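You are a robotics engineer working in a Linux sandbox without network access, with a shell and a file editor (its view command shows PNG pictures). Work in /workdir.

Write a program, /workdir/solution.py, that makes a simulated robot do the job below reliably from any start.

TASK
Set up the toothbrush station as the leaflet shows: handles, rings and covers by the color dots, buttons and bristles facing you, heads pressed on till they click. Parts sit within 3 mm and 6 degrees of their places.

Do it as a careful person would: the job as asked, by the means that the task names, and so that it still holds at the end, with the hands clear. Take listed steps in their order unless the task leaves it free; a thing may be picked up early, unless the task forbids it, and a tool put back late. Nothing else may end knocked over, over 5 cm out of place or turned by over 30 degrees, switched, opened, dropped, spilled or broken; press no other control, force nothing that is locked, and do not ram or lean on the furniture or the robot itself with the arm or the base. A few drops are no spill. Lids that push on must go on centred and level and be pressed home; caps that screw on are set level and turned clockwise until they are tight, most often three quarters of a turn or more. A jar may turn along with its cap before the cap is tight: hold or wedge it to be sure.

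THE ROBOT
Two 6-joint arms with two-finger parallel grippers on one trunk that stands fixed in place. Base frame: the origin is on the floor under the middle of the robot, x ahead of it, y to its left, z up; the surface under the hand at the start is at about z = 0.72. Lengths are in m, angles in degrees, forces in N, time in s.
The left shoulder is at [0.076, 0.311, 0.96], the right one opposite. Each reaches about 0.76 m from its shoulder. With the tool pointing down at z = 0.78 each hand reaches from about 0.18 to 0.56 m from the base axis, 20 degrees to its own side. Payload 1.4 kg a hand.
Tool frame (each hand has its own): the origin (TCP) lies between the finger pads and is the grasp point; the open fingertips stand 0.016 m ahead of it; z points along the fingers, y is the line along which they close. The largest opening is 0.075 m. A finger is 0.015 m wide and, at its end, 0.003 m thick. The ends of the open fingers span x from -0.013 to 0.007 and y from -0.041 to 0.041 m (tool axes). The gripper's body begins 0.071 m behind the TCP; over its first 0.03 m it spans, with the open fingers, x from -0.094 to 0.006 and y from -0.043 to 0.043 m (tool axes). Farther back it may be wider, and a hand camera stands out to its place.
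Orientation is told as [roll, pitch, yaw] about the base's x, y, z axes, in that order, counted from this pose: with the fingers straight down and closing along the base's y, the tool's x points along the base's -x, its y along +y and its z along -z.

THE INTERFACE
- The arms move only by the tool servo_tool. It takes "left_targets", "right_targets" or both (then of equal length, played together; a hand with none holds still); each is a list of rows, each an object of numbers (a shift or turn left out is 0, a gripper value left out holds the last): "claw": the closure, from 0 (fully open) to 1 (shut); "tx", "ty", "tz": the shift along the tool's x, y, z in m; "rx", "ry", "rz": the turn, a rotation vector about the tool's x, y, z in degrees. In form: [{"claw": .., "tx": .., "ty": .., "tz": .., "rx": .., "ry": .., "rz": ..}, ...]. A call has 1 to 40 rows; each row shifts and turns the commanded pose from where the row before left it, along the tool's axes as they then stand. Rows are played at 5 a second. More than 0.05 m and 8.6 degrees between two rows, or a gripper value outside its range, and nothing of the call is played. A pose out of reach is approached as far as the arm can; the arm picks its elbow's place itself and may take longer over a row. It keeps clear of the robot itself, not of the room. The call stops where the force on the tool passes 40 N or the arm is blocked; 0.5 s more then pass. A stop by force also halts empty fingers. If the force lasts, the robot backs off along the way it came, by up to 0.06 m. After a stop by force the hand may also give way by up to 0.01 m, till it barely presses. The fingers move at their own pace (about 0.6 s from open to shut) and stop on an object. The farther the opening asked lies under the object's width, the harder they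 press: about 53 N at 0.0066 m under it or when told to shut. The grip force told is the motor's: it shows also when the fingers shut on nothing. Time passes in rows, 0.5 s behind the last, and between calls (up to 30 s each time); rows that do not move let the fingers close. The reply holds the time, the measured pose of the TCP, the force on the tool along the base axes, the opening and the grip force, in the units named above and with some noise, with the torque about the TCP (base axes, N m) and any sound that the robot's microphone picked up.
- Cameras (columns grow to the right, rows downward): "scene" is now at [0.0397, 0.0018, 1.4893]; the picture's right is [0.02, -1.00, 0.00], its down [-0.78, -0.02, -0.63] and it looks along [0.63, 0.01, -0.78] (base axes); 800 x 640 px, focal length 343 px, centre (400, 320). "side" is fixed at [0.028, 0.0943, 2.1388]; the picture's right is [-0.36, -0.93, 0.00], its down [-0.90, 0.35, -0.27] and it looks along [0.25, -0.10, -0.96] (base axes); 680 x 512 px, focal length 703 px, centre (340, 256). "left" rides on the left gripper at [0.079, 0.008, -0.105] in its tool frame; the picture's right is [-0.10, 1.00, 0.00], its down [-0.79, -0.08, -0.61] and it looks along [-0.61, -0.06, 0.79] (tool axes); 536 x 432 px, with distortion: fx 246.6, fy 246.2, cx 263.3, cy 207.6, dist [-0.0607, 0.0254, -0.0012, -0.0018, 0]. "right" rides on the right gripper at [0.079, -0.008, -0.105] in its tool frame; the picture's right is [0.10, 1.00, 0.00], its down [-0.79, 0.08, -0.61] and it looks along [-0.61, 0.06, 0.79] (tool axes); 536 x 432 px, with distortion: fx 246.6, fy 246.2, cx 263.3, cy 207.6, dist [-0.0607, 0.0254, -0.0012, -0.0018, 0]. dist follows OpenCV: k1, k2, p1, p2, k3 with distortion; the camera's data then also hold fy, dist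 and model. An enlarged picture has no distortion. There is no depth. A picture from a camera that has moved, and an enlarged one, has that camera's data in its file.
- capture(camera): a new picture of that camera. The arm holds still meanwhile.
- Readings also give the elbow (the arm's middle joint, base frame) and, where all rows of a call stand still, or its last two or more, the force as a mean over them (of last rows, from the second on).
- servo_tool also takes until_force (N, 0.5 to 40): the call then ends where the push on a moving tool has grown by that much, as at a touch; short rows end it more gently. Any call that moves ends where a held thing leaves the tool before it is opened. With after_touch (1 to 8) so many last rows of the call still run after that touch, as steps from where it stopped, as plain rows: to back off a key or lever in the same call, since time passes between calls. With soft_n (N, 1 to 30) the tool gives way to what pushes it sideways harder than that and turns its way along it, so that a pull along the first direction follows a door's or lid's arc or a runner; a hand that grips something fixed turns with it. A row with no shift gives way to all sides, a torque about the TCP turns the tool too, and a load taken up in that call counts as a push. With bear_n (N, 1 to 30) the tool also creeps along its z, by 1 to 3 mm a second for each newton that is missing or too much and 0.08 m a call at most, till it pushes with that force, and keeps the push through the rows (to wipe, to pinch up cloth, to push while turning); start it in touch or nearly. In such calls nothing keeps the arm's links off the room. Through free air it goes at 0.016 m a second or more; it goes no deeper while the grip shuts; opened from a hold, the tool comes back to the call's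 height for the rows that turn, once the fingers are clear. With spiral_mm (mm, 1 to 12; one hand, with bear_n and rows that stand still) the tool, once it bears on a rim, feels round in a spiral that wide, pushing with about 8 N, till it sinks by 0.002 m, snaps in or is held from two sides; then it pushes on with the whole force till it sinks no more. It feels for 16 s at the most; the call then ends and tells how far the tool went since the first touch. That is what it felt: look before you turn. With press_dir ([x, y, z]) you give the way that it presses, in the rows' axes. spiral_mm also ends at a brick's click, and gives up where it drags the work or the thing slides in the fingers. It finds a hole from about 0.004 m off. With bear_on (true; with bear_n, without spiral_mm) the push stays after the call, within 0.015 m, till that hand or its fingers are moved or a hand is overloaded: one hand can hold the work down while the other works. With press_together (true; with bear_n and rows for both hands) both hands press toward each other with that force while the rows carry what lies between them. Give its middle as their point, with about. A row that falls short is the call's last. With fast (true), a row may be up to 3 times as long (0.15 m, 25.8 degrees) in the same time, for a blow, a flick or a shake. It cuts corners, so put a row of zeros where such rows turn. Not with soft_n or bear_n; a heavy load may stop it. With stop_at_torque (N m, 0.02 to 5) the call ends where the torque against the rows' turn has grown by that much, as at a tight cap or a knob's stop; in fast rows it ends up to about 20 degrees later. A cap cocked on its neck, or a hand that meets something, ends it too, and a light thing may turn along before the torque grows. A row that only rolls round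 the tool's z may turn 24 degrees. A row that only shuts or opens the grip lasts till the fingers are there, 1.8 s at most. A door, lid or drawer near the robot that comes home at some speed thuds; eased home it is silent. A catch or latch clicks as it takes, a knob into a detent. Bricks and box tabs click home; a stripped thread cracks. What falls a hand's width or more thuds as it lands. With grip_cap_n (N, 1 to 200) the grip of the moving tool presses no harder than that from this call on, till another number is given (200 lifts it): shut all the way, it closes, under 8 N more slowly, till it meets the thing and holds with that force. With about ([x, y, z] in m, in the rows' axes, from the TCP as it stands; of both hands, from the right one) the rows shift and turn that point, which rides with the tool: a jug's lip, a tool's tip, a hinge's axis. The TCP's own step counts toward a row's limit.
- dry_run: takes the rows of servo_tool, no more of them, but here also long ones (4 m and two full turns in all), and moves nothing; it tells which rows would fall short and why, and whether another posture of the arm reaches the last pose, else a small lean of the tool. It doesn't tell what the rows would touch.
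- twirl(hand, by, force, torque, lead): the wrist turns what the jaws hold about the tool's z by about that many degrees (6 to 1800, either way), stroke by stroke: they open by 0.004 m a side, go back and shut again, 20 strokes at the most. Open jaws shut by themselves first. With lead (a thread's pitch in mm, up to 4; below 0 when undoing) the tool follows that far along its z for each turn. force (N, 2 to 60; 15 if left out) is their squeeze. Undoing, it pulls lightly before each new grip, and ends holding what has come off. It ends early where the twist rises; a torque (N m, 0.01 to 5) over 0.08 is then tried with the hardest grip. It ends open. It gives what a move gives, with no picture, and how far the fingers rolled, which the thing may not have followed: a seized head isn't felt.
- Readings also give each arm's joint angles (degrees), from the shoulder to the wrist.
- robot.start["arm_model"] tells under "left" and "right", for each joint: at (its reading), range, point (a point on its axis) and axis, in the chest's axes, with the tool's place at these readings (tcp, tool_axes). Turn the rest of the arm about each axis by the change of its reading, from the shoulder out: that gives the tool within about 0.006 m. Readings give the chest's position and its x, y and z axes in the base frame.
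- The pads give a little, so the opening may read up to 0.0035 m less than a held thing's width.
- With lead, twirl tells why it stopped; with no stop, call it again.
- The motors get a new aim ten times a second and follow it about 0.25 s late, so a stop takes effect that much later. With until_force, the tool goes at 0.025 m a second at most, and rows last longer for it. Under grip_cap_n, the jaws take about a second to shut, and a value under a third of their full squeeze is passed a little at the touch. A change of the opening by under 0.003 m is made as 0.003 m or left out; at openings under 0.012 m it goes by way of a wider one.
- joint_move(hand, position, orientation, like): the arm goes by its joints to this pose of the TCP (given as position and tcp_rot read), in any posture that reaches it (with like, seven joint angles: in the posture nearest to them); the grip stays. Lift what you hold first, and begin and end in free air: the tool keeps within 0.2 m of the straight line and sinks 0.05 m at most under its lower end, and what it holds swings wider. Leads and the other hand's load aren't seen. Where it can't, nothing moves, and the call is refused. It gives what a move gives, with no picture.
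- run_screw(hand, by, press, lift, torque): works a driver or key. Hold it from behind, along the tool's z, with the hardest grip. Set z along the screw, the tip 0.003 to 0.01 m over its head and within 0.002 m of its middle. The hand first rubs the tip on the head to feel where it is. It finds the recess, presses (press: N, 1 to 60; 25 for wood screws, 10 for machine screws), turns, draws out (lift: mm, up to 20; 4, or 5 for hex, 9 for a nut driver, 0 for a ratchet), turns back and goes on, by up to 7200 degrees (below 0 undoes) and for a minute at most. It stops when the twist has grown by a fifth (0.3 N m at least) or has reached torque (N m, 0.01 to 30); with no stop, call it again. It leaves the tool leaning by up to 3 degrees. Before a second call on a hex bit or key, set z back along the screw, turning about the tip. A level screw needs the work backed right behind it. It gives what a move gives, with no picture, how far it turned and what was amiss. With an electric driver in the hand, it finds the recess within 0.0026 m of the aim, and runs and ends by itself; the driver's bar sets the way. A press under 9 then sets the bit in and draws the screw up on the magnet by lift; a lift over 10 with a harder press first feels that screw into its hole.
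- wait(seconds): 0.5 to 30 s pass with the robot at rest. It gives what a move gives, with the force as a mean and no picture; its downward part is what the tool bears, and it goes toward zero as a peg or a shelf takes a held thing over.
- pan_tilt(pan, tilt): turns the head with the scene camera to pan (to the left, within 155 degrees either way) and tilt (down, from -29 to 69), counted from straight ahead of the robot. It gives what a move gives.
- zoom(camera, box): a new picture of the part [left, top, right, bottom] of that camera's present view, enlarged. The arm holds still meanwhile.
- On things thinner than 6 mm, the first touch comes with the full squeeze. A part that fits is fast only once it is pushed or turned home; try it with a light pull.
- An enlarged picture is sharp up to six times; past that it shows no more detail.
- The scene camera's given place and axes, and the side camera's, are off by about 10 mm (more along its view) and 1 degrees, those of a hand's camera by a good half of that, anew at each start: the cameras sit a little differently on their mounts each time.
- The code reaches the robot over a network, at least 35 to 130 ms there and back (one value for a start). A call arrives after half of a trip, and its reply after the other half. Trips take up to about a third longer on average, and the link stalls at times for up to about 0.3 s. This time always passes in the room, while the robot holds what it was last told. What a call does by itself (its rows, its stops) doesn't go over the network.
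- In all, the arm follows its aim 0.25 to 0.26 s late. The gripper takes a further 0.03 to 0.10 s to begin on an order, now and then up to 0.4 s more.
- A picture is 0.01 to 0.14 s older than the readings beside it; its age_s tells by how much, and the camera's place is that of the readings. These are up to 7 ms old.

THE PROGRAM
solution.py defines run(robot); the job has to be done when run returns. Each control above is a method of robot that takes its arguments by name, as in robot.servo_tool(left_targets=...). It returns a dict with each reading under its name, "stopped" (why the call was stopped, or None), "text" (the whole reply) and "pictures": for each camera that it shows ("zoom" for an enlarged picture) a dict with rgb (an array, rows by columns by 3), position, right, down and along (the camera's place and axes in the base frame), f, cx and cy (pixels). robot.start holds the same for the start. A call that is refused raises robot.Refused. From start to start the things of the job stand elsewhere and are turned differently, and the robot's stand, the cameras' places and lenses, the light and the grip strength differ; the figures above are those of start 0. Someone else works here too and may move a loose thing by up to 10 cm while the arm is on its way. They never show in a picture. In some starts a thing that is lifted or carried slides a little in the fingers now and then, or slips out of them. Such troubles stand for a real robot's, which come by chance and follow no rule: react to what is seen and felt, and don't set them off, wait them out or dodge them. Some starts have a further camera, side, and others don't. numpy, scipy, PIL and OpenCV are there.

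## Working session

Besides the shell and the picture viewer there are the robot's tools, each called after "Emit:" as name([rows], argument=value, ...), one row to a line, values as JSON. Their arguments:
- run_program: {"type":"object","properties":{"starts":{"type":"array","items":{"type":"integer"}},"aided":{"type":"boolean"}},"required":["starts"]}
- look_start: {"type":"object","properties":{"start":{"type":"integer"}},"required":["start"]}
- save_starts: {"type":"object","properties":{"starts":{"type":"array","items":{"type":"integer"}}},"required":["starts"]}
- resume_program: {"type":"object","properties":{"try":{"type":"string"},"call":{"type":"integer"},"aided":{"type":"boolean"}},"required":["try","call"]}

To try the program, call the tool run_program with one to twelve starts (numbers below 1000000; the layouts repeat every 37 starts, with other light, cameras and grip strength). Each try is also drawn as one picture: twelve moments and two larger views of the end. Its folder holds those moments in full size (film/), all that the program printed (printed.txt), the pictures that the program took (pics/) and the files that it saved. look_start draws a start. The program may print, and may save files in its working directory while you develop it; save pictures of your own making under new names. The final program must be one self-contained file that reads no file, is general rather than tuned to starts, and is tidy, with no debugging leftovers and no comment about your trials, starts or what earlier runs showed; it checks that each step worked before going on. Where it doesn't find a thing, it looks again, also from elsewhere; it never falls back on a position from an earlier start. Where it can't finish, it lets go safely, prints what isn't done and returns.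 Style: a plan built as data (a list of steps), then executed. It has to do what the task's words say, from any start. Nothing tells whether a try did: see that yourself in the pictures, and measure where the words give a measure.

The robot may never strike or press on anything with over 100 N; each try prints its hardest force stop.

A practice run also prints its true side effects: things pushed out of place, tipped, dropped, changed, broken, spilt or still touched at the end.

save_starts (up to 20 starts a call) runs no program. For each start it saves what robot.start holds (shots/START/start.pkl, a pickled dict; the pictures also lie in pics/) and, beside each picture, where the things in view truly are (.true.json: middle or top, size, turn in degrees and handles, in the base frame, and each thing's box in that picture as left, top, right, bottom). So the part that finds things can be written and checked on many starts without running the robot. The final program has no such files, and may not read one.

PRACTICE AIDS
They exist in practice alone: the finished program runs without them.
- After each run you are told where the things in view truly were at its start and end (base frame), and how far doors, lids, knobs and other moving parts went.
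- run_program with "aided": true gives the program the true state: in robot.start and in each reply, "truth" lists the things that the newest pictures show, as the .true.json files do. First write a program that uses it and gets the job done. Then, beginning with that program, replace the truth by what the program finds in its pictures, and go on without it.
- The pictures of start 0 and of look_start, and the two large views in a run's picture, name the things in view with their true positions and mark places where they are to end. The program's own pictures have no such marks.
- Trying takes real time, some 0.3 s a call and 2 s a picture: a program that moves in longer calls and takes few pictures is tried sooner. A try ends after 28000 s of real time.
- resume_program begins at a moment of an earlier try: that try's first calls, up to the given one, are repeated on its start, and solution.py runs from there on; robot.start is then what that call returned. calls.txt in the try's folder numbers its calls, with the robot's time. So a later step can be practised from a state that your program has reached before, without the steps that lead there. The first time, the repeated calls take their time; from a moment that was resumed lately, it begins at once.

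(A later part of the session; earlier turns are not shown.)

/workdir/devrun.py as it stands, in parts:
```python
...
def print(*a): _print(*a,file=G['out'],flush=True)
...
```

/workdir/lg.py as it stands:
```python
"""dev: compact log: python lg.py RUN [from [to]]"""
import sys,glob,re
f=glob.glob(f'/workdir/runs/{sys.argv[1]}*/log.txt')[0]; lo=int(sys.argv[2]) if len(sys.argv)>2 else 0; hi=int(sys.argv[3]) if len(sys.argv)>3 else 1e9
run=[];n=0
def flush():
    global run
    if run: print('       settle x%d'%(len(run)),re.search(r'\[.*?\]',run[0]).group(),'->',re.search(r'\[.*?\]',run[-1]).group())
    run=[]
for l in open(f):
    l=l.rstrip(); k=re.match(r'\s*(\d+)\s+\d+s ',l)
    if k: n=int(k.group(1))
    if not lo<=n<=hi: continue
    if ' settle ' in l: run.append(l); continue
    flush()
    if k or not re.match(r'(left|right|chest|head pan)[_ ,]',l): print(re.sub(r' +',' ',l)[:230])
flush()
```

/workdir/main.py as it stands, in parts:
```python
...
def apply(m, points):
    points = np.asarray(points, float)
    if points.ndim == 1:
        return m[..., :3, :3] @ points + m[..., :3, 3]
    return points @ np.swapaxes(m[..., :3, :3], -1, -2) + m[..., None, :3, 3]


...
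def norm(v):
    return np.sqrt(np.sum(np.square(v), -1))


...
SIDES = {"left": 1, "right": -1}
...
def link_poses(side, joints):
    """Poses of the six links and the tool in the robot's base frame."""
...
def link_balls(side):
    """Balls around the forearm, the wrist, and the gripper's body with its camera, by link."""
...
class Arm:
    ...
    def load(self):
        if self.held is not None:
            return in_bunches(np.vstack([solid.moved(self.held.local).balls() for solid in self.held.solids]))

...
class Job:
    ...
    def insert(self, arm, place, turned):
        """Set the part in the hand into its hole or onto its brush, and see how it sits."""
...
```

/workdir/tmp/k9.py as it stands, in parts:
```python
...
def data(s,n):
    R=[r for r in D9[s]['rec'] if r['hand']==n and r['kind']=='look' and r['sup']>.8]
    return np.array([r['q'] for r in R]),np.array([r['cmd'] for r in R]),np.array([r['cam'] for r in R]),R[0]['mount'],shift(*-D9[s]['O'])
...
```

```bash
cd /workdir && python lg.py 018_start5 780 900; grep -n "settle" runs/018_start5/log.txt | awk '$1+0>0' | grep -E "^\s*[0-9]+:\s*(8[2-6][0-9])" | head -40
```

```text
 782 1057s look st 0.98/988 floss 0.90/99 | tool [0.3 0.1 0.3 0.1 0.0 -0.0] floss [-0.2 0.4 -0.2 -0.5 -0.5 0.3]
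 782 1057s placed floss [-0.2 0.4 -0.2 -0.5 -0.5 -0.1]
 truth purple floss case [0.32, 0.061, 0.765] 90.0 0
 782 1057s == saved tube
 784 1057s GRASP tube left cost 8.3 pitch 60 side -90 z 48 open 42 cpu 97
 785 1059s travel left 28 2.6
 788 1067s look tube 0.66/263 | tool [0.2 -2.0 -0.9 0.2 0.2 -0.2] tube [0.4 0.1 0.1 -0.0 0.7 -1.6]
 788 1067s look tube 0.71/262 | tool [0.4 -1.6 -0.7 -0.0 0.5 -0.5] tube [0.6 1.6 0.1 -0.6 0.9 -3.7]
 789 1067s SURVEY tube UNSEEN
 789 1067s TROUBLE there is no room to take the tube this way
 791 1067s GRASP tube left cost 9.6 pitch 65 side -90 z 56 open 42 cpu 99
 792 1071s travel left 28 0.6
 795 1073s look tube 0.67/237 | tool [-0.1 0.1 -0.1 -0.0 -0.0 0.1] tube [-0.4 -0.3 -0.2 0.0 0.1 -0.0]
 795 1073s look tube 0.66/234 | tool [0.0 0.3 0.0 -0.1 0.1 0.0] tube [-0.1 -0.1 -0.3 -0.1 0.1 -0.9]
 796 1073s SURVEY tube UNSEEN
       settle x2 [-1.1 3.6 0.0 -0.1 0.1 0.3] -> [-0.5 -0.8 -0.0 0.2 0.1 -0.5]
 800 1086s look tube 0.62/278 | tool [0.0 -0.1 -0.3 0.0 -0.0 0.1] tube [0.2 -0.4 -0.1 0.0 0.1 -0.0]
 800 1086s look tube 0.68/280 | tool [-0.5 -0.1 -0.2 -0.0 -0.3 -0.3] tube [-0.0 -1.7 0.0 0.7 -0.1 -1.1]
       settle x6 [-1.6 1.6 -0.0 -0.0 -0.0 0.0] -> [-0.4 -2.0 -0.2 0.3 0.4 -0.3]
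 808 1097s gripped tube 19.7 11.0
 810 1101s look tube 0.44/273 | tool [0.0 0.0 0.0 0.0 0.0 0.0] tube [1.6 -1.7 1.7 -0.8 -1.9 -2.6]
 810 1101s look tube 0.55/272 | tool [0.0 0.0 0.0 0.0 0.0 0.0] tube [2.9 -1.7 0.4 4.9 -4.1 0.3]
 810 1101s put tube 6.9 home [-36.0 95.0 -22.0] 0.0
 810 1101s travel left 28 17.0
 814 1112s look st 0.96/1013 tube 0.49/402 | tool [0.6 1.9 -2.6 0.4 0.2 -0.1] tube [1.6 1.3 -2.3 -4.4 -0.9 0.1]
 814 1112s look st 0.96/1023 tube 0.61/398 | tool [0.6 1.6 -2.9 0.5 0.2 -0.1] tube [2.7 1.2 -2.3 -4.1 -2.8 -7.1]
       settle x9 [-0.2 9.1 -0.5 -1.0 -0.8 -3.7] -> [-33.0  5.3 -1.1  0.0  2.3 -0.3]
 826 1132s look st 0.93/894 tube 0.67/273 | tool [-0.6 -0.3 -0.3 0.0 -0.1 -0.1] tube [0.0 -0.1 0.0 -0.3 -0.0 -0.1]
 826 1132s look st 0.93/895 tube 0.72/272 | tool [-0.5 -0.6 -0.2 -0.3 -0.1 -0.1] tube [-0.0 -1.0 0.3 -1.6 0.1 -1.1]
       settle x6 [-33.8  5.7 -0.9 -0.2  2.2 -0.4] -> [-38.2  5.3 -0.8 -0.3  2.6 -0.4]
 834 1140s look st 0.93/886 tube 0.67/280 | tool [0.1 0.1 -0.2 -0.0 -0.1 -0.1] tube [-0.0 0.2 -0.0 0.1 0.0 0.0]
 834 1140s look st 0.94/883 tube 0.67/277 | tool [0.2 -0.1 -0.0 -0.3 -0.1 -0.1] tube [-0.1 -0.5 0.2 -1.0 0.2 -0.5]
       settle x6 [-37.2  5.4 -0.9 -0.2  2.2 -0.8] -> [-36.1  5.4 -1.0 -0.2  2.2 -1.4]
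 842 1147s look st 0.93/895 tube 0.67/279 | tool [-0.4 -0.0 0.0 -0.0 -0.0 0.0] tube [-0.0 0.2 -0.0 0.1 0.0 -0.0]
 842 1147s look st 0.94/895 tube 0.69/280 | tool [-0.4 -0.3 0.2 -0.2 -0.0 0.0] tube [-0.1 -0.6 0.2 -0.7 0.2 -0.3]
       settle x6 [-35.9  5.9 -0.9 -0.1  1.9 -1.7] -> [-33.0  5.9 -1.0 -0.1  1.0 -3.1]
 850 1155s look st 0.93/901 tube 0.66/275 | tool [0.1 -0.0 -0.0 -0.0 -0.0 -0.0] tube [-0.1 0.1 0.0 0.0 0.1 -0.0]
 850 1155s look st 0.93/902 tube 0.73/275 | tool [0.2 -0.2 -0.2 -0.1 -0.0 -0.0] tube [-0.1 -1.0 0.3 -1.0 0.2 -0.3]
       settle x6 [-29.7  5.3 -0.9 -0.1  1.4 -3.1] -> [-33.4  5.2 -0.9 -0.2  1.2 -3.8]
 858 1163s look st 0.94/892 tube 0.66/273 | tool [0.0 0.0 -0.1 -0.0 0.0 0.1] tube [-0.1 0.3 -0.0 0.1 0.1 -0.0]
 858 1163s look st 0.93/885 tube 0.69/274 | tool [0.1 -0.1 -0.0 -0.1 0.0 0.1] tube [-0.1 -0.8 0.2 -0.6 0.2 -0.2]
 858 1163s lined up tube [-17.3 2.7 1.0 -0.2 2.5 -5.5]
 863 1168s look st 0.96/895 tube 0.67/300 | tool [-0.4 0.8 -0.3 -0.1 -0.1 0.2] tube [-0.1 0.6 0.2 0.5 0.2 -0.2]
 863 1168s look st 0.96/898 tube 0.64/301 | tool [-0.3 0.8 -0.6 -0.2 -0.1 0.2] tube [-0.2 0.2 0.3 0.4 0.3 -0.2]
 863 1168s lowered tube [-18.0 1.1 0.9 -0.3 2.9 -6.1]
       settle x6 [-13.2  7.1  0.5  0.2  0.4  0.1] -> [-25.5  7.1 -0.8  0.3  1.5 -0.2]
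 872 1181s look st 0.92/906 tube 0.64/264 | tool [0.3 -0.4 -0.2 -0.0 -0.0 -0.1] tube [0.0 -0.0 -0.0 -0.1 -0.0 0.1]
 872 1181s look st 0.92/908 tube 0.74/266 | tool [0.3 -0.6 -0.6 -0.4 -0.0 -0.2] tube [-0.1 -0.8 0.1 -0.6 0.1 0.0]
       settle x6 [-26.1  7.9 -0.9  0.2  1.6 -0.1] -> [-30.3  5.8 -1.0 -0.0  1.7 -0.4]
 880 1188s look st 0.94/882 tube 0.69/272 | tool [-0.1 -0.0 0.1 0.0 -0.0 0.0] tube [-0.0 -0.2 0.0 -0.2 0.1 -0.1]
       settle x6 [-31.6  4.6 -0.9 -0.2  1.9 -0.5] -> [-30.1  4.5 -1.1 -0.2  1.3 -1.1]
 888 1196s look st 0.93/883 tube 0.71/275 | tool [-0.1 -0.2 0.1 0.1 0.0 -0.0] tube [-0.0 0.1 -0.0 0.1 0.0 0.0]
       settle x6 [-31.3  4.5 -1.0 -0.2  1.3 -1.3] -> [-29.1  4.2 -1.1 -0.1  1.1 -2.0]
 896 1203s look st 0.93/890 tube 0.69/276 | tool [-0.2 0.1 -0.0 0.0 -0.1 0.1] tube [-0.0 0.0 0.0 0.0 0.0 -0.0]
       settle x5 [-28.8  4.4 -1.0 -0.1  0.8 -2.3] -> [-27.9  4.4 -1.1 -0.1  0.8 -3.0]
690: 820  1127s     settle [-25.8  5.7 -0.5  0.0  1.6 -0.1] [-0.0, 0.87, -0.0, -4.89, -0.3, -0.0]
691: 821  1128s     settle [-30.2  5.3 -0.7  0.0  2.0 -0.2] [-0.0, 0.71, -0.0, -5.42, -0.0, -0.0]
692: 822  1129s     settle [-31.6  5.9 -1.0  0.0  2.2 -0.2] [-0.0, 0.62, -0.0, -5.81, -0.16, -0.0]
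693: 823  1131s     settle [-33.0  5.3 -1.1  0.0  2.3 -0.3] [-0.0, 0.55, -0.0, -5.91, -0.0, -0.0]
696: 826  1132s     settle [-33.8  5.7 -0.9 -0.2  2.2 -0.4] [-0.0, 0.7, -0.0, -6.01, -0.0, -0.0]
697: 827  1134s     settle [-33.7  5.9 -0.9 -0.2  2.3 -0.3] [-0.0, 0.74, -0.0, -6.11, -0.13, -0.0]
698: 828  1135s     settle [-36.8  3.7 -0.8 -0.3  2.4 -0.6] [-0.0, 0.6, -0.0, -6.19, 0.42, -0.0]
699: 829  1136s     settle [-36.6  4.0 -0.8 -0.3  2.4 -0.5] [-0.0, 0.61, -0.0, -6.21, 0.36, -0.0]
700: 830  1137s     settle [-37.4  4.5 -0.9 -0.3  2.5 -0.5] [-0.0, 0.67, -0.0, -6.42, 0.28, -0.0]
701: 831  1138s     settle [-38.2  5.3 -0.8 -0.3  2.6 -0.4] [-0.0, 0.83, -0.0, -6.39, -0.0, -0.78]
704: 834  1140s     settle [-37.2  5.4 -0.9 -0.2  2.2 -0.8] [-0.0, 1.68, -2.56, -2.8, -0.0, -0.0]
705: 835  1141s     settle [-35.6  5.4 -0.9 -0.2  2.5 -0.8] [-0.0, 0.63, -0.0, -6.25, -0.0, -0.0]
706: 836  1142s     settle [-37.0  5.1 -0.9 -0.1  2.6 -0.9] [-0.0, 0.68, -0.0, -6.49, -0.0, -0.0]
707: 837  1144s     settle [-38.3  5.0 -0.9 -0.1  2.7 -0.9] [-0.0, 0.69, -0.0, -6.42, -0.0, -0.56]
708: 838  1145s     settle [-36.0  5.4 -0.9 -0.2  2.3 -1.3] [-0.0, 0.66, -0.0, -6.53, -0.0, 0.62]
709: 839  1146s     settle [-36.1  5.4 -1.0 -0.2  2.2 -1.4] [-0.0, 0.65, -0.0, -6.6, -0.0, 0.78]
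712: 842  1147s     settle [-35.9  5.9 -0.9 -0.1  1.9 -1.7] [-0.0, 1.71, -2.6, -2.97, -0.22, 0.86]
713: 843  1149s     settle [-31.5  4.9 -0.9 -0.1  1.8 -2.1] [-0.0, 0.46, -0.0, -6.12, -0.0, 1.65]
714: 844  1150s     settle [-31.8  4.7 -0.9 -0.1  1.8 -2.1] [-0.0, 0.47, -0.0, -6.1, -0.0, 1.49]
715: 845  1151s     settle [-31.5  5.8 -0.9 -0.1  1.7 -2.2] [-0.0, 0.63, -0.0, -6.17, -0.32, 1.33]
716: 846  1152s     settle [-31.9  5.6 -0.9 -0.1  1.3 -2.7] [-0.0, 0.64, -0.0, -6.42, -0.31, 1.95]
717: 847  1154s     settle [-33.0  5.9 -1.0 -0.1  1.0 -3.1] [-0.0, 1.77, -2.79, -2.87, -0.42, 2.53]
720: 850  1155s     settle [-29.7  5.3 -0.9 -0.1  1.4 -3.1] [-0.0, 0.46, -0.0, -6.11, -0.31, 2.21]
721: 851  1157s     settle [-30.6  5.2 -1.0 -0.1  1.4 -3.3] [-0.0, 0.46, -0.0, -6.33, -0.32, 2.41]
722: 852  1158s     settle [-32.0  4.2 -1.0 -0.1  1.3 -3.6] [-0.0, -0.0, -0.0, -6.57, -0.0, 3.01]
723: 853  1159s     settle [-32.4  4.6 -1.0 -0.2  1.3 -3.5] [-0.0, -0.0, -0.0, -6.77, -0.0, 3.31]
724: 854  1160s     settle [-33.3  5.2 -0.9 -0.1  1.3 -3.6] [-0.0, 0.56, -0.0, -6.85, -0.3, 2.74]
725: 855  1161s     settle [-33.4  5.2 -0.9 -0.2  1.2 -3.8] [-0.0, 1.64, -2.72, -3.12, -0.35, 2.95]
732: 864  1174s     settle [-13.2  7.1  0.5  0.2  0.4  0.1] [-0.0, 1.64, -0.0, -3.35, -0.99, -0.0]
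733: 865  1175s     settle [-16.0  6.5  0.0  0.2  0.7  0.0] [-0.0, 1.26, -0.0, -3.67, -0.8, -0.0]
734: 866  1176s     settle [-20.9  7.3 -0.3  0.2  1.2  0.0] [-0.0, 1.23, -0.0, -4.57, -0.79, -0.0]
735: 867  1177s     settle [-26.4  7.5 -0.7  0.3  1.7  0.1] [-0.0, 1.08, -0.0, -5.19, -0.71, -0.6]
736: 868  1178s     settle [-25.4  7.4 -0.8  0.3  1.6 -0.1] [-0.0, 1.0, -0.0, -5.25, -0.68, -0.0]
737: 869  1179s     settle [-25.5  7.1 -0.8  0.3  1.5 -0.2] [-0.0, 0.94, -0.0, -5.21, -0.61, -0.0]
```

```bash
cd /workdir && cat > tmp/j.py <<'E'
import sys,pickle,glob,numpy as np
np.set_printoptions(suppress=True,linewidth=200,precision=2)
d=glob.glob(f'/workdir/runs/{sys.argv[1]}*')[0]; lo,hi=int(sys.argv[2]),int(sys.argv[3])
D=pickle.load(open(d+'/data.pkl','rb')); C={c[0]:c for c in pickle.load(open(d+'/calls.pkl','rb'))}
for x in D:
    if lo<=x[0]<=hi:
        n,kind,arm,held,loc,j=x[:6]; r=C[n][3]
        if kind=='nudge': print(n,kind,'q',j,'moved',j-x[6],'want',x[8],'pulse',x[7]-x[6],'F',r[arm+'_contact_force'])
        else: print(n,kind,'q',j,'miss',x[8]-j,'F',r[arm+'_contact_force'])
E
python tmp/j.py 018_start5 808 830
```

```text
809 follow q [ 37.46   9.   150.15   0.35 153.6   73.41] miss [ 0.49  1.05 -0.44  0.28 -0.05  0.96] F [-0.8, -1.2, -0.3]
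812 follow q [  4.7   17.27 139.5   15.19  23.46 -78.22] miss [ 0.76  0.37  0.55 -4.   -1.82  2.48] F [-0.4, 0.8, -0.4]
815 nudge q [  4.63  17.27 139.46  16.8   22.81 -78.38] moved [-0.06  0.01 -0.03  1.61 -0.65 -0.16] want [ 0.38 -0.   -0.   -0.61 -0.64  1.  ] pulse [ 1.81 -1.71 -1.05 -3.23 -3.26  3.68] F [-0.7, -0.6, 0.4]
816 nudge q [  4.77  17.21 138.51  19.39  22.74 -79.08] moved [ 0.14 -0.07 -0.95  2.59 -0.08 -0.7 ] want [ 0.47 -0.   -0.45 -0.32 -0.47  1.  ] pulse [ 2.27 -1.69 -1.75 -2.83 -2.91  3.93] F [-1.9, -2.4, -0.4]
817 nudge q [  4.94  17.16 137.38  21.83  22.42 -79.78] moved [ 0.17 -0.05 -1.13  2.44 -0.31 -0.7 ] want [ 0.47 -0.   -0.48 -0.49 -0.5   1.  ] pulse [ 2.52 -1.7  -1.56 -3.43 -3.22  4.18] F [-1.7, -2.3, 0.3]
818 follow q [  8.86  12.49 148.74  -9.36  27.93 -53.18] miss [ 0.4   0.17  0.28 -2.32  0.47  1.19] F [0.9, 0.6, -3.0]
819 nudge q [  8.6   12.71 148.75  -7.98  27.73 -53.29] moved [-0.25  0.22  0.02  1.38 -0.2  -0.11] want [-0.    0.34 -0.   -1.   -0.1  -0.  ] pulse [-0.46  2.95 -0.59 -5.07 -2.45 -0.67] F [-1.2, -0.7, -0.7]
820 nudge q [  8.68  12.77 148.84  -7.52  27.67 -53.18] moved [ 0.07  0.07  0.09  0.46 -0.06  0.11] want [-0.    0.23 -0.   -1.   -0.12 -0.  ] pulse [-0.46  2.83 -0.58 -5.15 -2.41 -0.67] F [0.2, -1.2, -2.3]
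821 nudge q [  8.75  12.91 148.77  -6.82  27.55 -53.24] moved [ 0.07  0.14 -0.07  0.7  -0.12 -0.06] want [-0.    0.18 -0.   -1.   -0.06 -0.  ] pulse [-0.46  2.76 -0.58 -5.14 -2.34 -0.67] F [-1.0, -0.8, -1.9]
822 nudge q [  8.64  13.22 148.74  -6.5   27.44 -53.37] moved [-0.11  0.31 -0.03  0.32 -0.11 -0.13] want [-0.    0.13 -0.   -1.   -0.   -0.  ] pulse [-0.46  2.69 -0.57 -5.13 -2.17 -0.67] F [0.8, -1.6, -2.3]
823 nudge q [  8.7   13.25 148.82  -6.54  27.36 -53.32] moved [ 0.06  0.03  0.09 -0.05 -0.07  0.05] want [-0.    0.11 -0.   -1.   -0.03 -0.  ] pulse [-0.46  2.58 -0.57 -5.12 -2.23 -0.67] F [0.2, -0.8, -0.8]
824 nudge q [  8.6   13.25 148.78  -6.28  27.28 -53.81] moved [-0.1   0.   -0.04  0.27 -0.08 -0.49] want [-0.    0.09 -0.   -1.   -0.   -0.  ] pulse [-0.46  2.59 -0.57 -5.12 -2.14 -0.67] F [0.5, -0.9, -0.6]
827 nudge q [  8.6   13.25 148.79  -6.33  27.36 -53.61] moved [-0.   -0.    0.   -0.06  0.08  0.21] want [-0.    0.12 -0.   -1.   -0.   -0.  ] pulse [-0.46  2.66 -0.57 -5.12 -2.14 -0.67] F [1.0, -1.1, -2.0]
828 nudge q [  8.78  13.33 148.71  -6.08  27.07 -53.66] moved [ 0.18  0.07 -0.07  0.25 -0.29 -0.06] want [-0.    0.12 -0.   -1.   -0.02 -0.  ] pulse [-0.46  2.68 -0.57 -5.12 -2.19 -0.67] F [0.4, 0.1, -2.5]
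829 nudge q [  8.74  13.3  148.81  -6.27  27.09 -53.54] moved [-0.04 -0.02  0.1  -0.19  0.03  0.12] want [-0.    0.1  -0.   -1.    0.07 -0.  ] pulse [-0.46  2.64 -0.57 -5.11  1.76 -0.67] F [0.1, -0.8, -1.8]
830 nudge q [  8.68  13.33 148.76  -6.01  27.07 -53.57] moved [-0.06  0.02 -0.05  0.26 -0.03 -0.03] want [-0.    0.1  -0.   -1.    0.06 -0.  ] pulse [-0.46  2.64 -0.57 -5.11  1.78 -0.67] F [-0.2, -1.1, -1.5]
```

```bash
cd /workdir && python - <<'E'
import pickle,numpy as np
C={c[0]:c for c in pickle.load(open('runs/018_start5/calls.pkl','rb'))}
for n in (811,812,816,823):
    print(n,C[n][1],{k:v for k,v in C[n][3].items() if not k.startswith('right') and 'chest' not in k})
E
sed -n 811,824p runs/018_start5/calls.txt | cut -c1-200; ls runs/018_start5/film
```

```text
811 servo_tool {'stopped': None, 'time_s': 1106.8, 'left_position': [0.3931, 0.2906, 0.8336], 'left_tcp_rot': [0.3, -29.3, -8.8], 'left_contact_force': [0.2, 1.1, -4.0], 'left_torque': [0.02, -0.07, 0.06], 'left_grip_width': 0.0197, 'left_finger_force': 10.8, 'left_joint angles': [0.8, 8.0, 0.0, 134.2, 8.7, 86.4, -7.0], 'left_elbow': [0.117, 0.299, 1.2209], "left joints allow a turn about the tool's z of": [110.0, -130.0], 'head pan, tilt': [0.0, 61.9]}
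812 servo_tool {'stopped': None, 'time_s': 1111.8, 'left_position': [0.3145, 0.1436, 0.8312], 'left_tcp_rot': [-7.0, -66.6, -83.6], 'left_contact_force': [-0.4, 0.8, -0.4], 'left_torque': [0.12, 0.01, 0.03], 'left_grip_width': 0.0183, 'left_finger_force': 12.6, 'left_joint angles': [4.7, 17.3, 0.0, 139.5, 15.2, 23.5, -78.2], 'left_elbow': [0.158, 0.292, 1.212], "left joints allow a turn about the tool's z of": [40.0, -210.0], 'head pan, tilt': [0.0, 61.9]}
816 servo_tool {'stopped': None, 'time_s': 1114.8, 'left_position': [0.3082, 0.1425, 0.8351], 'left_tcp_rot': [-13.2, -66.7, -78.4], 'left_contact_force': [-1.9, -2.4, -0.4], 'left_torque': [0.02, -0.05, 0.02], 'left_grip_width': 0.0183, 'left_finger_force': 12.9, 'left_joint angles': [4.7, 17.3, 0.0, 138.4, 19.6, 22.7, -79.3], 'left_elbow': [0.158, 0.292, 1.212], "left joints allow a turn about the tool's z of": [30.0, -210.0], 'head pan, tilt': [0.0, 61.9]}
823 servo_tool {'stopped': None, 'time_s': 1130.6, 'left_position': [0.3016, 0.1304, 0.8258], 'left_tcp_rot': [-19.8, -63.6, -64.7], 'left_contact_force': [0.2, -0.8, -0.8], 'left_torque': [0.02, -0.05, 0.03], 'left_grip_width': 0.0183, 'left_finger_force': 13.1, 'left_joint angles': [8.7, 13.3, 0.0, 148.8, -6.5, 27.4, -53.4], 'left_elbow': [0.1399, 0.2879, 1.2171], "left joints allow a turn about the tool's z of": [60.0, -190.0], 'head pan, tilt': [0.0, 61.9]}
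811 1106.8 s servo_tool
812 1111.8 s servo_tool
813 1111.9 s zoom
814 1112.0 s zoom
815 1113.6 s servo_tool
816 1114.8 s servo_tool
817 1116.0 s servo_tool
818 1124.6 s servo_tool
819 1125.8 s servo_tool
820 1127.0 s servo_tool
821 1128.2 s servo_tool
822 1129.4 s servo_tool
823 1130.6 s servo_tool
824 1131.8 s servo_tool
00_0s.png
01_64s.png
02_123s.png
03_176s.png
04_281s.png
05_444s.png
06_689s.png
07_899s.png
08_1112s.png
09_1301s.png
10_1610s.png
11_1971s.png
```

```bash
cd /workdir && python lk.py 018_start5 2 520 814f 826f
```

```text
814 the tube share 0.62 [ 2.7  1.2 -2.3 -4.1 -2.8 -7.1]
826 the tube share 0.67 [ 0.  -0.1  0.  -0.3 -0.  -0.1]
```

View /workdir/tmp/a.png

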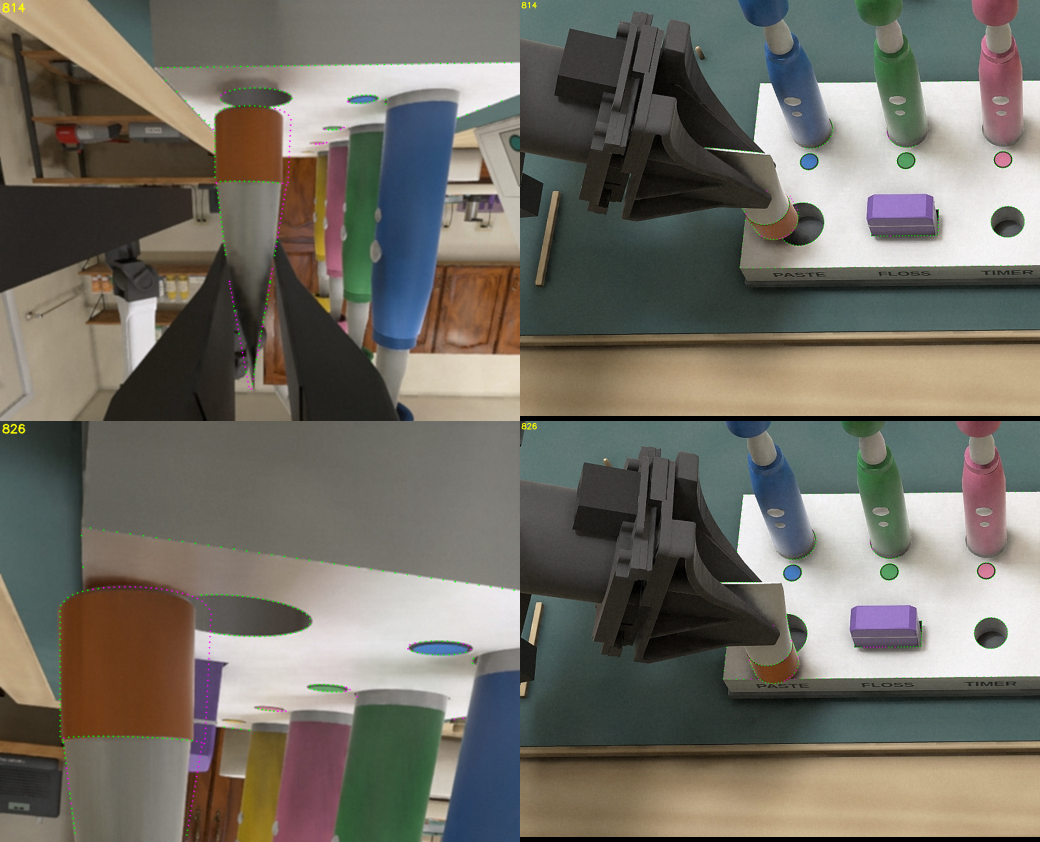

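```bash
cd /workdir && cat > tmp/selfc.py <<'E'
import sys,pickle,glob,numpy as np
sys.path.insert(0,'/workdir')
from main import *
np.set_printoptions(suppress=True,linewidth=200,precision=1)
rows=[]
for d in glob.glob('/workdir/runs/01[5-9]*')+glob.glob('/workdir/runs/02*'):
    try: D=pickle.load(open(d+'/data.pkl','rb'))
    except: continue
    for x in D:
        n,kind,arm,held,loc,j=x[:6]
        if kind=='follow':
            side=SIDES[arm]; L=link_poses(side,j); cam=apply(L[-1],(86,7*side,-116))
            B=link_balls(side); g=[]
            for k in (2,3):
                c=apply(L[k],B[k][:,:3]); g.append((norm(c-cam)).min())
            rows.append((d[-11:],n,arm,j,x[8]-j,x[9],g))
print(len(rows))
rows.sort(key=lambda r:min(r[6]))
for r in rows[:28]: print(r[0],r[1],r[2],r[3],r[4],r[5],np.array(r[6]))
print()
rows.sort(key=lambda r:-abs(r[4][3:]).max()*r[5])
for r in rows[:14]: print(r[0],r[1],r[2],r[3],r[4],r[5],np.array(r[6]))
print()
rows.sort(key=lambda r:-abs(r[3][4]-90))
for r in rows[:14]: print(r[0],r[1],r[2],r[3],r[4],r[5],np.array(r[6]))
E
python tmp/selfc.py
```

```text
2542
/018_start5 584 left [-29.4  65.3  63.5  43.6  69.1  60. ] [ 0.1 -0.5  1.4 -1.5 -0.1  0.4] False [161.6 139.4]
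/018_start5 588 left [-29.4  62.1  61.2  49.4  69.2  60. ] [-0.  -0.8  1.4 -0.8 -0.1 -0.1] False [161.7 139.4]
/018_start5 1346 left [ 14.    9.2 139.4  34.5  71.7  74.1] [-0.1  1.5  0.2 -2.8 -0.2 -0. ] True [162.  139.4]
/018_start5 579 left [-31.2  61.4  62.3  49.3  69.1  57.4] [ 0.1 -0.4  1.7 -1.1 -0.5  0.1] True [162.2 139.5]
/017_start5 595 left [-29.9  66.3  61.   44.7  70.1  58.6] [ 0.2  1.  -1.2  1.  -0.3  0. ] False [162.8 139.5]
/017_start5 601 left [-29.9  61.5  61.1  49.   70.2  58.9] [ 0.   1.  -1.1  1.   0.   0.1] False [162.9 139.5]
/017_start5 591 left [-31.5  62.6  60.7  50.3  69.9  55.7] [ 0.2  0.7 -0.9  0.6 -0.3  0.7] True [163.3 139.5]
/018_start4 757 left [-23.   59.6  65.5  47.   71.9  66.1] [ 0.   0.6 -0.8  0.1 -0.1  0.3] True [163.3 139.5]
/018_start4 761 left [-21.9  64.2  64.5  42.3  72.4  68.8] [ 0.1  0.6 -0.7  0.4 -0.1 -0.1] False [163.4 139.5]
/018_start4 765 left [-21.9  60.1  63.9  47.   72.4  68.8] [-0.   0.2 -0.6  0.3 -0.1 -0.1] False [163.5 139.5]
/018_start7 684 right [-33.9  55.8  82.7  66.6 107.7 -30.2] [-0.1 -0.5 -0.2  0.1 -0.  -0. ] False [159.9 139.5]
/018_start7 679 right [-34.   60.2  82.8  61.9 106.9 -30.2] [-0.1  0.2 -0.6  0.5  0.1  0. ] False [163.4 139.5]
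/018_start7 675 right [-32.4  59.5  75.1  70.2 105.8 -28.6] [-0.1  0.2 -0.3  0.6  0.6 -0.1] True [157.2 139.5]
/018_start5 1351 left [ 32.8  20.2 132.6  34.3  76.7  27.5] [-0.2  1.5 -0.3 -1.7 -0.4 -0.5] True [174.2 139.5]
/018_start5 1358 left [ 36.   17.5 131.7  37.2  78.   30.4] [-0.   2.2 -0.1 -2.9 -0.  -0.2] False [174.3 139.5]
/018_start5 1372 left [ 26.3  25.4 127.2  35.   72.9  19.4] [ 0.1  1.2 -0.6 -1.4 -0.1 -0.3] True [174.6 139.5]
/018_start5 1303 left [ 34.9  18.8 127.1  32.8  79.2  30.3] [-0.   5.   2.1  3.2  0.  -0.4] True [174.9 139.5]
/018_start5 1236 left [ 21.7  28.3 125.7  38.5  67.1  11.7] [ 0.4  1.8 -0.4 -1.9 -0.6 -0. ] True [175.2 139.5]
/018_start5 1220 left [ 35.3  22.9 128.   39.2  80.5  29.8] [ 0.4  1.5  0.3 -2.3 -0.3 -0. ] True [175.6 139.5]
/018_start5 1227 left [ 37.8  20.9 126.5  42.   81.6  32.9] [ 0.1  2.   0.2 -2.7 -0.1 -0.1] False [175.8 139.5]
/018_start5 1383 left [ 41.2  30.2 131.6  29.4  82.4  36. ] [-0.4  1.5 -1.  -1.5 -0.1 -0.6] False [175.9 139.5]
/018_start5 1385 left [ 37.3  18.7 124.2  44.3  82.7  34.2] [ 0.1  1.6  0.6 -2.7  0.   0. ] False [176.3 139.5]
/018_start5 1378 left [ 35.6  20.  124.1  39.7  82.8  34.2] [ 2.8  4.4  2.3 -0.5  0.  -0.4] True [176.3 139.5]
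/018_start5 1334 left [ 38.8  19.3 132.1  35.6  83.3  35.4] [-0.   1.4  0.  -2.5 -0.  -0.3] True [176.4 139.5]
/017_start7 730 right [-10.3  57.4  66.2  37.2 102.1 -12.6] [-0.2  0.7 -1.1  0.5  0.  -0. ] True [176.5 139.5]
/017_start7 746 right [-10.6  57.9  65.4  37.9 101.8 -13. ] [-0.1  0.3 -0.2 -0.4  0.1 -0.1] True [176.5 139.5]
/018_start5 1342 left [ 39.   16.8 130.5  41.2  83.6  36.6] [ 0.2  2.4  0.3 -3.1  0.3  0. ] False [176.5 139.5]
/017_start7 754 right [-10.5  58.4  64.9  37.6 102.  -12.4] [ 0.  -0.1 -0.1  0.1  0.2  0.2] True [176.5 139.5]

/018_start5 812 left [  4.7  17.3 139.5  15.2  23.5 -78.2] [ 0.8  0.4  0.6 -4.  -1.8  2.5] True [213.3 139.8]
/018_start5 1004 left [  8.   10.3 148.8  -7.4  27.1 -54.2] [ 0.6  0.7  0.5 -3.8 -0.   1.7] True [207.1 139.8]
/018_start5 1309 left [ 43.   21.2 128.5  40.1  87.1  39.1] [ 0.   1.1  0.4 -3.3 -0.  -0.1] True [178.4 139.6]
/018_start5 1303 left [ 34.9  18.8 127.1  32.8  79.2  30.3] [-0.   5.   2.1  3.2  0.  -0.4] True [174.9 139.5]
/018_start5 1295 left [-40.3 -10.5 104.3  69.4  85.1 -23.8] [-0.1 -0.1  3.5 -3.2 -0.5 -0.3] True [171.6 139.6]
/018_start5 1212 left [-40.  -10.2 104.1  68.6  85.8 -23.9] [-0.4 -0.6  3.5 -3.  -0.6 -0.3] True [172.3 139.6]
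/018_start5 1343 left [-40.1 -10.8 104.5  68.9  85.6 -24.2] [-0.2  0.1  3.1 -2.9 -0.8 -0.1] True [172.2 139.6]
/018_start5 1359 left [-40.  -10.6 104.6  69.1  85.6 -24.2] [-0.3  0.1  3.1 -2.9 -0.6 -0.2] True [172.  139.6]
/018_start5 1346 left [ 14.    9.2 139.4  34.5  71.7  74.1] [-0.1  1.5  0.2 -2.8 -0.2 -0. ] True [162.  139.4]
/018_start5 1263 left [-40.2 -10.4 104.7  69.2  85.3 -23.8] [-0.3 -0.1  3.1 -2.8 -0.6 -0.2] True [171.9 139.6]
/018_start5 1228 left [-40.2 -10.2 104.1  68.9  85.2 -23.7] [-0.3 -0.5  3.4 -2.8 -0.6 -0.4] True [172.2 139.6]
/018_start5 1318 left [-39.9 -10.5 104.3  68.9  85.5 -24.1] [-0.4 -0.2  3.3 -2.7 -0.7 -0.4] True [172.3 139.6]
/018_start5 1334 left [ 38.8  19.3 132.1  35.6  83.3  35.4] [-0.   1.4  0.  -2.5 -0.  -0.3] True [176.4 139.5]
/018_start5 1323 left [-40.2 -10.6 103.9  68.5  85.4 -24.2] [-0.2 -0.1  3.8 -2.4 -0.7  0. ] True [172.7 139.6]

/018_start5 90 right [-73.   43.7 138.8  -7.2  13.8 -82.2] [-0.1  0.4 -0.5  0.6  0.1 -0.2] False [213.3 139.8]
/018_start5 88 right [-73.   40.  138.9  -5.   13.9 -82.2] [ 0.1  0.2  0.3 -0.6 -0.4  0.4] True [213.3 139.8]
/018_start5 89 right [-73.   42.3 138.2  -6.5  13.9 -82.4] [ 0.1  0.2  0.5 -0.9 -0.4  0.6] False [213.3 139.8]
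/018_start5 94 right [ -79.4   43.7  131.8   22.2   14.4 -106.4] [ 0.   0.7 -0.4  0.8  0.  -0.1] False [211.  139.8]
/018_start5 84 right [-72.7  33.9 140.5  -2.   14.8 -80.7] [ 0.   0.2 -0.3  0.5 -0.7 -0.3] True [213.3 139.8]
/018_start1 195 left [-88.2  33.9 146.5  -2.   18.  -84.8] [-0.1  0.9  0.1 -0.2  1.1  0.1] False [213.7 139.8]
/018_start1 267 right [-90.2  33.2 138.2  13.9  18.5 -92.7] [-0.5  0.2 -0.   0.8 -0.1 -1.3] False [213.6 139.8]
/018_start1 194 left [-88.3  33.1 146.5  -2.1  19.  -84.7] [ 0.1  0.5 -0.1  0.3  1.1 -0.1] False [213.8 139.8]
/018_start1 133 right [-90.7  26.4 139.1  17.7  19.3 -92.2] [-0.1  0.3  0.2  0.  -0.3 -0.1] False [213.6 139.8]
/018_start1 263 right [-82.9  35.3 144.3 -15.3  19.5 -71. ] [ 0.   1.  -0.1  0.2  0.3 -0. ] False [212.2 139.8]
/018_start1 199 left [ -96.4   36.1  137.3   31.2   19.8 -112.2] [-0.6  0.1  0.2  0.2  0.3 -0.5] False [209.7 139.8]
/018_start1 262 right [-82.9  35.1 144.3 -15.2  19.9 -71. ] [-0.1  0.7 -0.1  0.4  0.2 -0.2] False [212.2 139.8]
/018_start1 261 right [-83.   35.  144.2 -14.8  20.1 -71.2] [0.1 0.4 0.1 0.3 0.1 0.2] False [212.2 139.8]
/018_start1 257 right [-82.9  24.9 143.9  -4.2  20.1 -72.2] [-0.5  0.6  0.2 -0.5 -0.7 -0.8] True [212.4 139.8]
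```

```bash
cd /workdir && python tmp/j.py 018_start5 770 809; python - <<'E'
import pickle,numpy as np
C={c[0]:c for c in pickle.load(open('/workdir/runs/018_start5/calls.pkl','rb'))}
import collections
K=collections.Counter(k for c in C.values() for k in c[3])
print({k:v for k,v in K.items() if v<600})
print([ (n,c[1]) for n,c in C.items() if c[1] not in('servo_tool','zoom')])
E
sed -n 783,812p runs/018_start5/calls.txt | cut -c1-200 | tr '\n' ';'
```

```text
771 follow q [ 41.53  21.46 118.67  24.37  75.15 -46.09] miss [ 0.05  0.43 -0.16  0.18  0.06 -0.11] F [0.1, 0.3, -1.1]
772 follow q [ 41.55  21.54 118.6   24.43  75.22 -46.1 ] miss [-0.01  0.63  0.07 -0.06 -0.08  0.01] F [0.5, -1.1, -0.6]
773 follow q [ 41.51  21.67 118.57  24.42  75.14 -46.15] miss [0.03 0.84 0.04 0.01 0.08 0.05] F [-2.1, 0.8, 0.2]
776 follow q [ 41.51  23.97 120.31  20.04  75.04 -46.15] miss [ 0.16  0.73 -0.35 -0.08  0.14  0.16] F [-0.7, -0.1, -0.7]
780 follow q [ 39.69  18.63 119.52  27.11  74.56 -47.92] miss [ 0.34  0.41 -0.17 -0.76  0.18  0.26] F [0.1, -0.6, -0.7]
786 follow q [ 50.52  16.06 139.82  32.13 148.37 104.1 ] miss [ 0.59  1.4  -1.16  0.82  1.16  1.12] F [0.3, 0.4, 0.3]
793 follow q [ 52.64  18.15 141.57  32.49 154.17 107.54] miss [ 0.4   1.47 -1.24 -0.02  0.23  1.17] F [-0.4, 1.8, 0.8]
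797 nudge q [ 52.68  18.17 141.48  29.98 154.29 107.65] moved [ 0.03  0.03 -0.09 -2.51  0.12  0.11] want [ 0.32 -0.   -0.   -1.   -0.   -0.  ] pulse [ 1.39 -1.5  -0.93 -4.51 -1.69 -0.93] F [-0.2, -0.6, 0.7]
798 nudge q [ 52.56  18.12 141.43  29.8  154.06 106.26] moved [-0.12 -0.05 -0.05 -0.19 -0.24 -1.39] want [-0.   -0.   -0.    0.27 -0.43 -0.42] pulse [-0.46 -1.52 -0.94  0.83 -2.58 -1.71] F [-1.2, 0.8, 0.9]
799 follow q [ 38.33  20.24 150.94  -9.17 154.57  75.29] miss [ 0.48  0.89 -0.62  0.78  0.14  1.  ] F [-0.1, 0.1, 0.3]
801 nudge q [ 38.34  20.07 151.15 -10.42 153.43  74.96] moved [ 0.02 -0.16  0.21 -1.24 -1.14 -0.34] want [-0.   -0.   -0.   -0.26 -0.87 -0.  ] pulse [-0.46 -1.57 -0.95 -2.72 -3.64 -0.68] F [1.3, 0.2, -0.2]
802 nudge q [ 38.27  20.1  151.16 -10.53 153.55  74.97] moved [-0.08  0.03  0.01 -0.11  0.12  0.01] want [-0.   -0.   -0.    0.62 -0.   -0.  ] pulse [-0.46 -1.57 -0.95  1.91 -1.62 -0.68] F [-0.4, -2.2, -0.1]
803 nudge q [ 38.3   20.06 151.22 -10.63 153.44  74.93] moved [ 0.04 -0.05  0.06 -0.1  -0.11 -0.04] want [-0.   -0.   -0.    0.59 -0.   -0.  ] pulse [-0.46 -1.57 -0.95  2.1  -1.62 -0.68] F [0.4, -0.1, 0.8]
804 nudge q [ 38.23  20.09 151.02 -10.6  153.5   75.11] moved [-0.07  0.03 -0.2   0.03  0.06  0.18] want [-0.   -0.   -0.    0.64 -0.   -0.  ] pulse [-0.46 -1.57 -0.95  2.46 -1.62 -0.68] F [0.1, -1.7, 0.4]
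805 nudge q [ 38.25  20.08 151.1  -10.38 153.44  75.  ] moved [ 0.02 -0.01  0.08  0.22 -0.06 -0.11] want [-0. -0. -0.  1. -0. -0.] pulse [-0.46 -1.58 -0.95  3.48 -1.62 -0.68] F [0.2, -0.1, -0.9]
806 nudge q [ 38.27  20.06 151.24 -10.65 153.42  74.83] moved [ 0.02 -0.02  0.14 -0.27 -0.03 -0.17] want [-0.   -0.   -0.    0.61 -0.   -0.  ] pulse [-0.46 -1.58 -0.95  2.89 -1.62 -0.68] F [0.8, -0.7, -0.3]
809 follow q [ 37.46   9.   150.15   0.35 153.6   73.41] miss [ 0.49  1.05 -0.44  0.28 -0.05  0.96] F [-0.8, -1.2, -0.3]
{'taken': 3, "left joints allow a turn about the tool's z of": 553, "right joints allow a turn about the tool's z of": 278, 'left_mean force': 89, 'right_mean force': 89, '1.00 times; it has an f, cx and cy of its own': 1, '6.00 times; it has an f, cx and cy of its own': 162, '3.74 times; it has an f, cx and cy of its own': 79, '3.89 times; it has an f, cx and cy of its own': 60, '2.00 times; it has an f, cx and cy of its own': 2, '1.57 times; it has an f, cx and cy of its own': 2, '1.07 times; it has an f, cx and cy of its own': 1, '1.52 times; it has an f, cx and cy of its own': 1, '1.98 times; it has an f, cx and cy of its own': 2, '1.58 times; it has an f, cx and cy of its own': 1, '1.08 times; it has an f, cx and cy of its own': 1, '1.51 times; it has an f, cx and cy of its own': 1, '4.22 times; it has an f, cx and cy of its own': 1, '3.34 times; it has an f, cx and cy of its own': 1, '3.37 times; it has an f, cx and cy of its own': 1, '2.64 times; it has an f, cx and cy of its own': 8, '4.01 times; it has an f, cx and cy of its own': 2, '3.24 times; it has an f, cx and cy of its own': 1, '0.96 times; it has an f, cx and cy of its own': 17, '2.66 times; it has an f, cx and cy of its own': 5, '2.68 times; it has an f, cx and cy of its own': 6, '2.03 times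; it has an f, cx and cy of its own': 1, '3.07 times; it has an f, cx and cy of its own': 2, '1.59 times; it has an f, cx and cy of its own': 1, '1.31 times; it has an f, cx and cy of its own': 2, '1.28 times; it has an f, cx and cy of its own': 1, '2.67 times; it has an f, cx and cy of its own': 6, '2.38 times; it has an f, cx and cy of its own': 2, '1.53 times; it has an f, cx and cy of its own': 1, '1.74 times; it has an f, cx and cy of its own': 2, '1.44 times; it has an f, cx and cy of its own': 1, '1.42 times; it has an f, cx and cy of its own': 1, '1.25 times; it has an f, cx and cy of its own': 1, '2.77 times; it has an f, cx and cy of its own': 5, '2.30 times; it has an f, cx and cy of its own': 1, '1.65 times; it has an f, cx and cy of its own': 1, '1.35 times; it has an f, cx and cy of its own': 1, '1.36 times; it has an f, cx and cy of its own': 1, '1.23 times; it has an f, cx and cy of its own': 1, '2.90 times; it has an f, cx and cy of its own': 1, '2.91 times; it has an f, cx and cy of its own': 2, '2.27 times; it has an f, cx and cy of its own': 2, '1.61 times; it has an f, cx and cy of its own': 1, '1.75 times; it has an f, cx and cy of its own': 1, '1.47 times; it has an f, cx and cy of its own': 1, '1.45 times; it has an f, cx and cy of its own': 1, '1.26 times; it has an f, cx and cy of its own': 1, '2.78 times; it has an f, cx and cy of its own': 2, '2.18 times; it has an f, cx and cy of its own': 1, '1.72 times; it has an f, cx and cy of its own': 1, '5.97 times; it has an f, cx and cy of its own': 7, '5.96 times; it has an f, cx and cy of its own': 6, '2.92 times; it has an f, cx and cy of its own': 2, '3.05 times; it has an f, cx and cy of its own': 1, '2.57 times; it has an f, cx and cy of its own': 2, '2.17 times; it has an f, cx and cy of its own':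 1, '3.11 times; it has an f, cx and cy of its own': 1, '2.75 times; it has an f, cx and cy of its own': 3, '2.41 times; it has an f, cx and cy of its own': 2, '5.72 times; it has an f, cx and cy of its own': 1, '5.74 times; it has an f, cx and cy of its own': 1, '3.06 times; it has an f, cx and cy of its own': 4, '2.56 times; it has an f, cx and cy of its own': 1, '2.19 times; it has an f, cx and cy of its own': 2, '2.81 times; it has an f, cx and cy of its own': 2, '2.45 times; it has an f, cx and cy of its own': 1, '5.95 times; it has an f, cx and cy of its own': 1, '4.88 times; it has an f, cx and cy of its own': 1, '2.69 times; it has an f, cx and cy of its own': 2, '2.70 times; it has an f, cx and cy of its own': 3, '2.06 times; it has an f, cx and cy of its own': 1, 'heard': 5, '4.69 times; it has an f, cx and cy of its own': 2, '4.15 times; it has an f, cx and cy of its own': 1, '2.63 times; it has an f, cx and cy of its own': 4, '1.91 times; it has an f, cx and cy of its own': 1, '2.84 times; it has an f, cx and cy of its own': 1, '2.86 times; it has an f, cx and cy of its own': 2, '2.47 times; it has an f, cx and cy of its own': 3, '4.55 times; it has an f, cx and cy of its own': 1, '2.72 times; it has an f, cx and cy of its own': 1, '2.73 times; it has an f, cx and cy of its own': 4, '2.08 times; it has an f, cx and cy of its own': 1, '2.71 times; it has an f, cx and cy of its own': 3, '2.33 times; it has an f, cx and cy of its own': 2, '4.28 times; it has an f, cx and cy of its own': 1, '4.41 times; it has an f, cx and cy of its own': 1, '2.54 times; it has an f, cx and cy of its own': 2, '1.90 times; it has an f, cx and cy of its own': 1, '2.85 times; it has an f, cx and cy of its own': 1, '2.44 times; it has an f, cx and cy of its own': 1, '4.18 times; it has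 an f, cx and cy of its own': 1, '4.84 times; it has an f, cx and cy of its own': 1, '3.91 times; it has an f, cx and cy of its own': 1, '3.03 times; it has an f, cx and cy of its own': 1, '3.01 times; it has an f, cx and cy of its own': 2, '4.83 times; it has an f, cx and cy of its own': 1, '4.02 times; it has an f, cx and cy of its own': 1, '4.07 times; it has an f, cx and cy of its own': 1, '2.60 times; it has an f, cx and cy of its own': 2, '2.94 times; it has an f, cx and cy of its own': 2, '2.96 times; it has an f, cx and cy of its own': 1, '4.50 times; it has an f, cx and cy of its own': 2, '4.81 times; it has an f, cx and cy of its own': 1, '3.97 times; it has an f, cx and cy of its own': 1, '4.03 times; it has an f, cx and cy of its own': 1, '4.52 times; it has an f, cx and cy of its own': 1, '4.62 times; it has an f, cx and cy of its own': 1, '3.82 times; it has an f, cx and cy of its own': 1, '3.81 times; it has an f, cx and cy of its own': 1, '2.55 times; it has an f, cx and cy of its own': 2, '3.45 times; it has an f, cx and cy of its own': 1, '2.80 times; it has an f, cx and cy of its own': 1, '2.40 times; it has an f, cx and cy of its own': 1, '3.00 times; it has an f, cx and cy of its own': 2, '3.02 times; it has an f, cx and cy of its own': 1, '2.97 times; it has an f, cx and cy of its own': 1, '3.36 times; it has an f, cx and cy of its own': 1, '2.20 times; it has an f, cx and cy of its own': 1, '1.55 times; it has an f, cx and cy of its own': 1, '1.33 times; it has an f, cx and cy of its own': 1, '2.65 times; it has an f, cx and cy of its own': 6, '2.62 times; it has an f, cx and cy of its own': 2, '2.22 times; it has an f, cx and cy of its own': 3, '2.29 times; it has an f, cx and cy of its own': 2, '2.25 times; it has an f, cx and cy of its own': 1,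 '1.29 times; it has an f, cx and cy of its own': 1, '2.61 times; it has an f, cx and cy of its own': 1, '2.53 times; it has an f, cx and cy of its own': 1, '2.49 times; it has an f, cx and cy of its own': 2, '2.46 times; it has an f, cx and cy of its own': 2, '2.36 times; it has an f, cx and cy of its own': 2, '2.74 times; it has an f, cx and cy of its own': 3, '2.76 times; it has an f, cx and cy of its own': 3, '2.31 times; it has an f, cx and cy of its own': 4, '2.32 times; it has an f, cx and cy of its own': 3, '3.67 times; it has an f, cx and cy of its own': 1, '2.07 times; it has an f, cx and cy of its own': 1, '2.99 times; it has an f, cx and cy of its own': 1, '3.60 times; it has an f, cx and cy of its own': 1, '3.04 times; it has an f, cx and cy of its own': 1, '1.84 times; it has an f, cx and cy of its own': 1, '2.58 times; it has an f, cx and cy of its own': 1, '2.23 times; it has an f, cx and cy of its own': 3, 'the left forearm leant on something, up to 15 N': 1, 'the left forearm leant on something, up to 11 N': 1, 'the left forearm leant on something, up to 10 N': 1, 'the left forearm leant on something, up to 19 N': 1, 'the left forearm leant on something, up to 14 N': 1}
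[(1, 'capture'), (2, 'capture'), (3, 'joint_move'), (5, 'joint_move'), (7, 'pan_tilt'), (8, 'wait'), (9, 'capture')]
```

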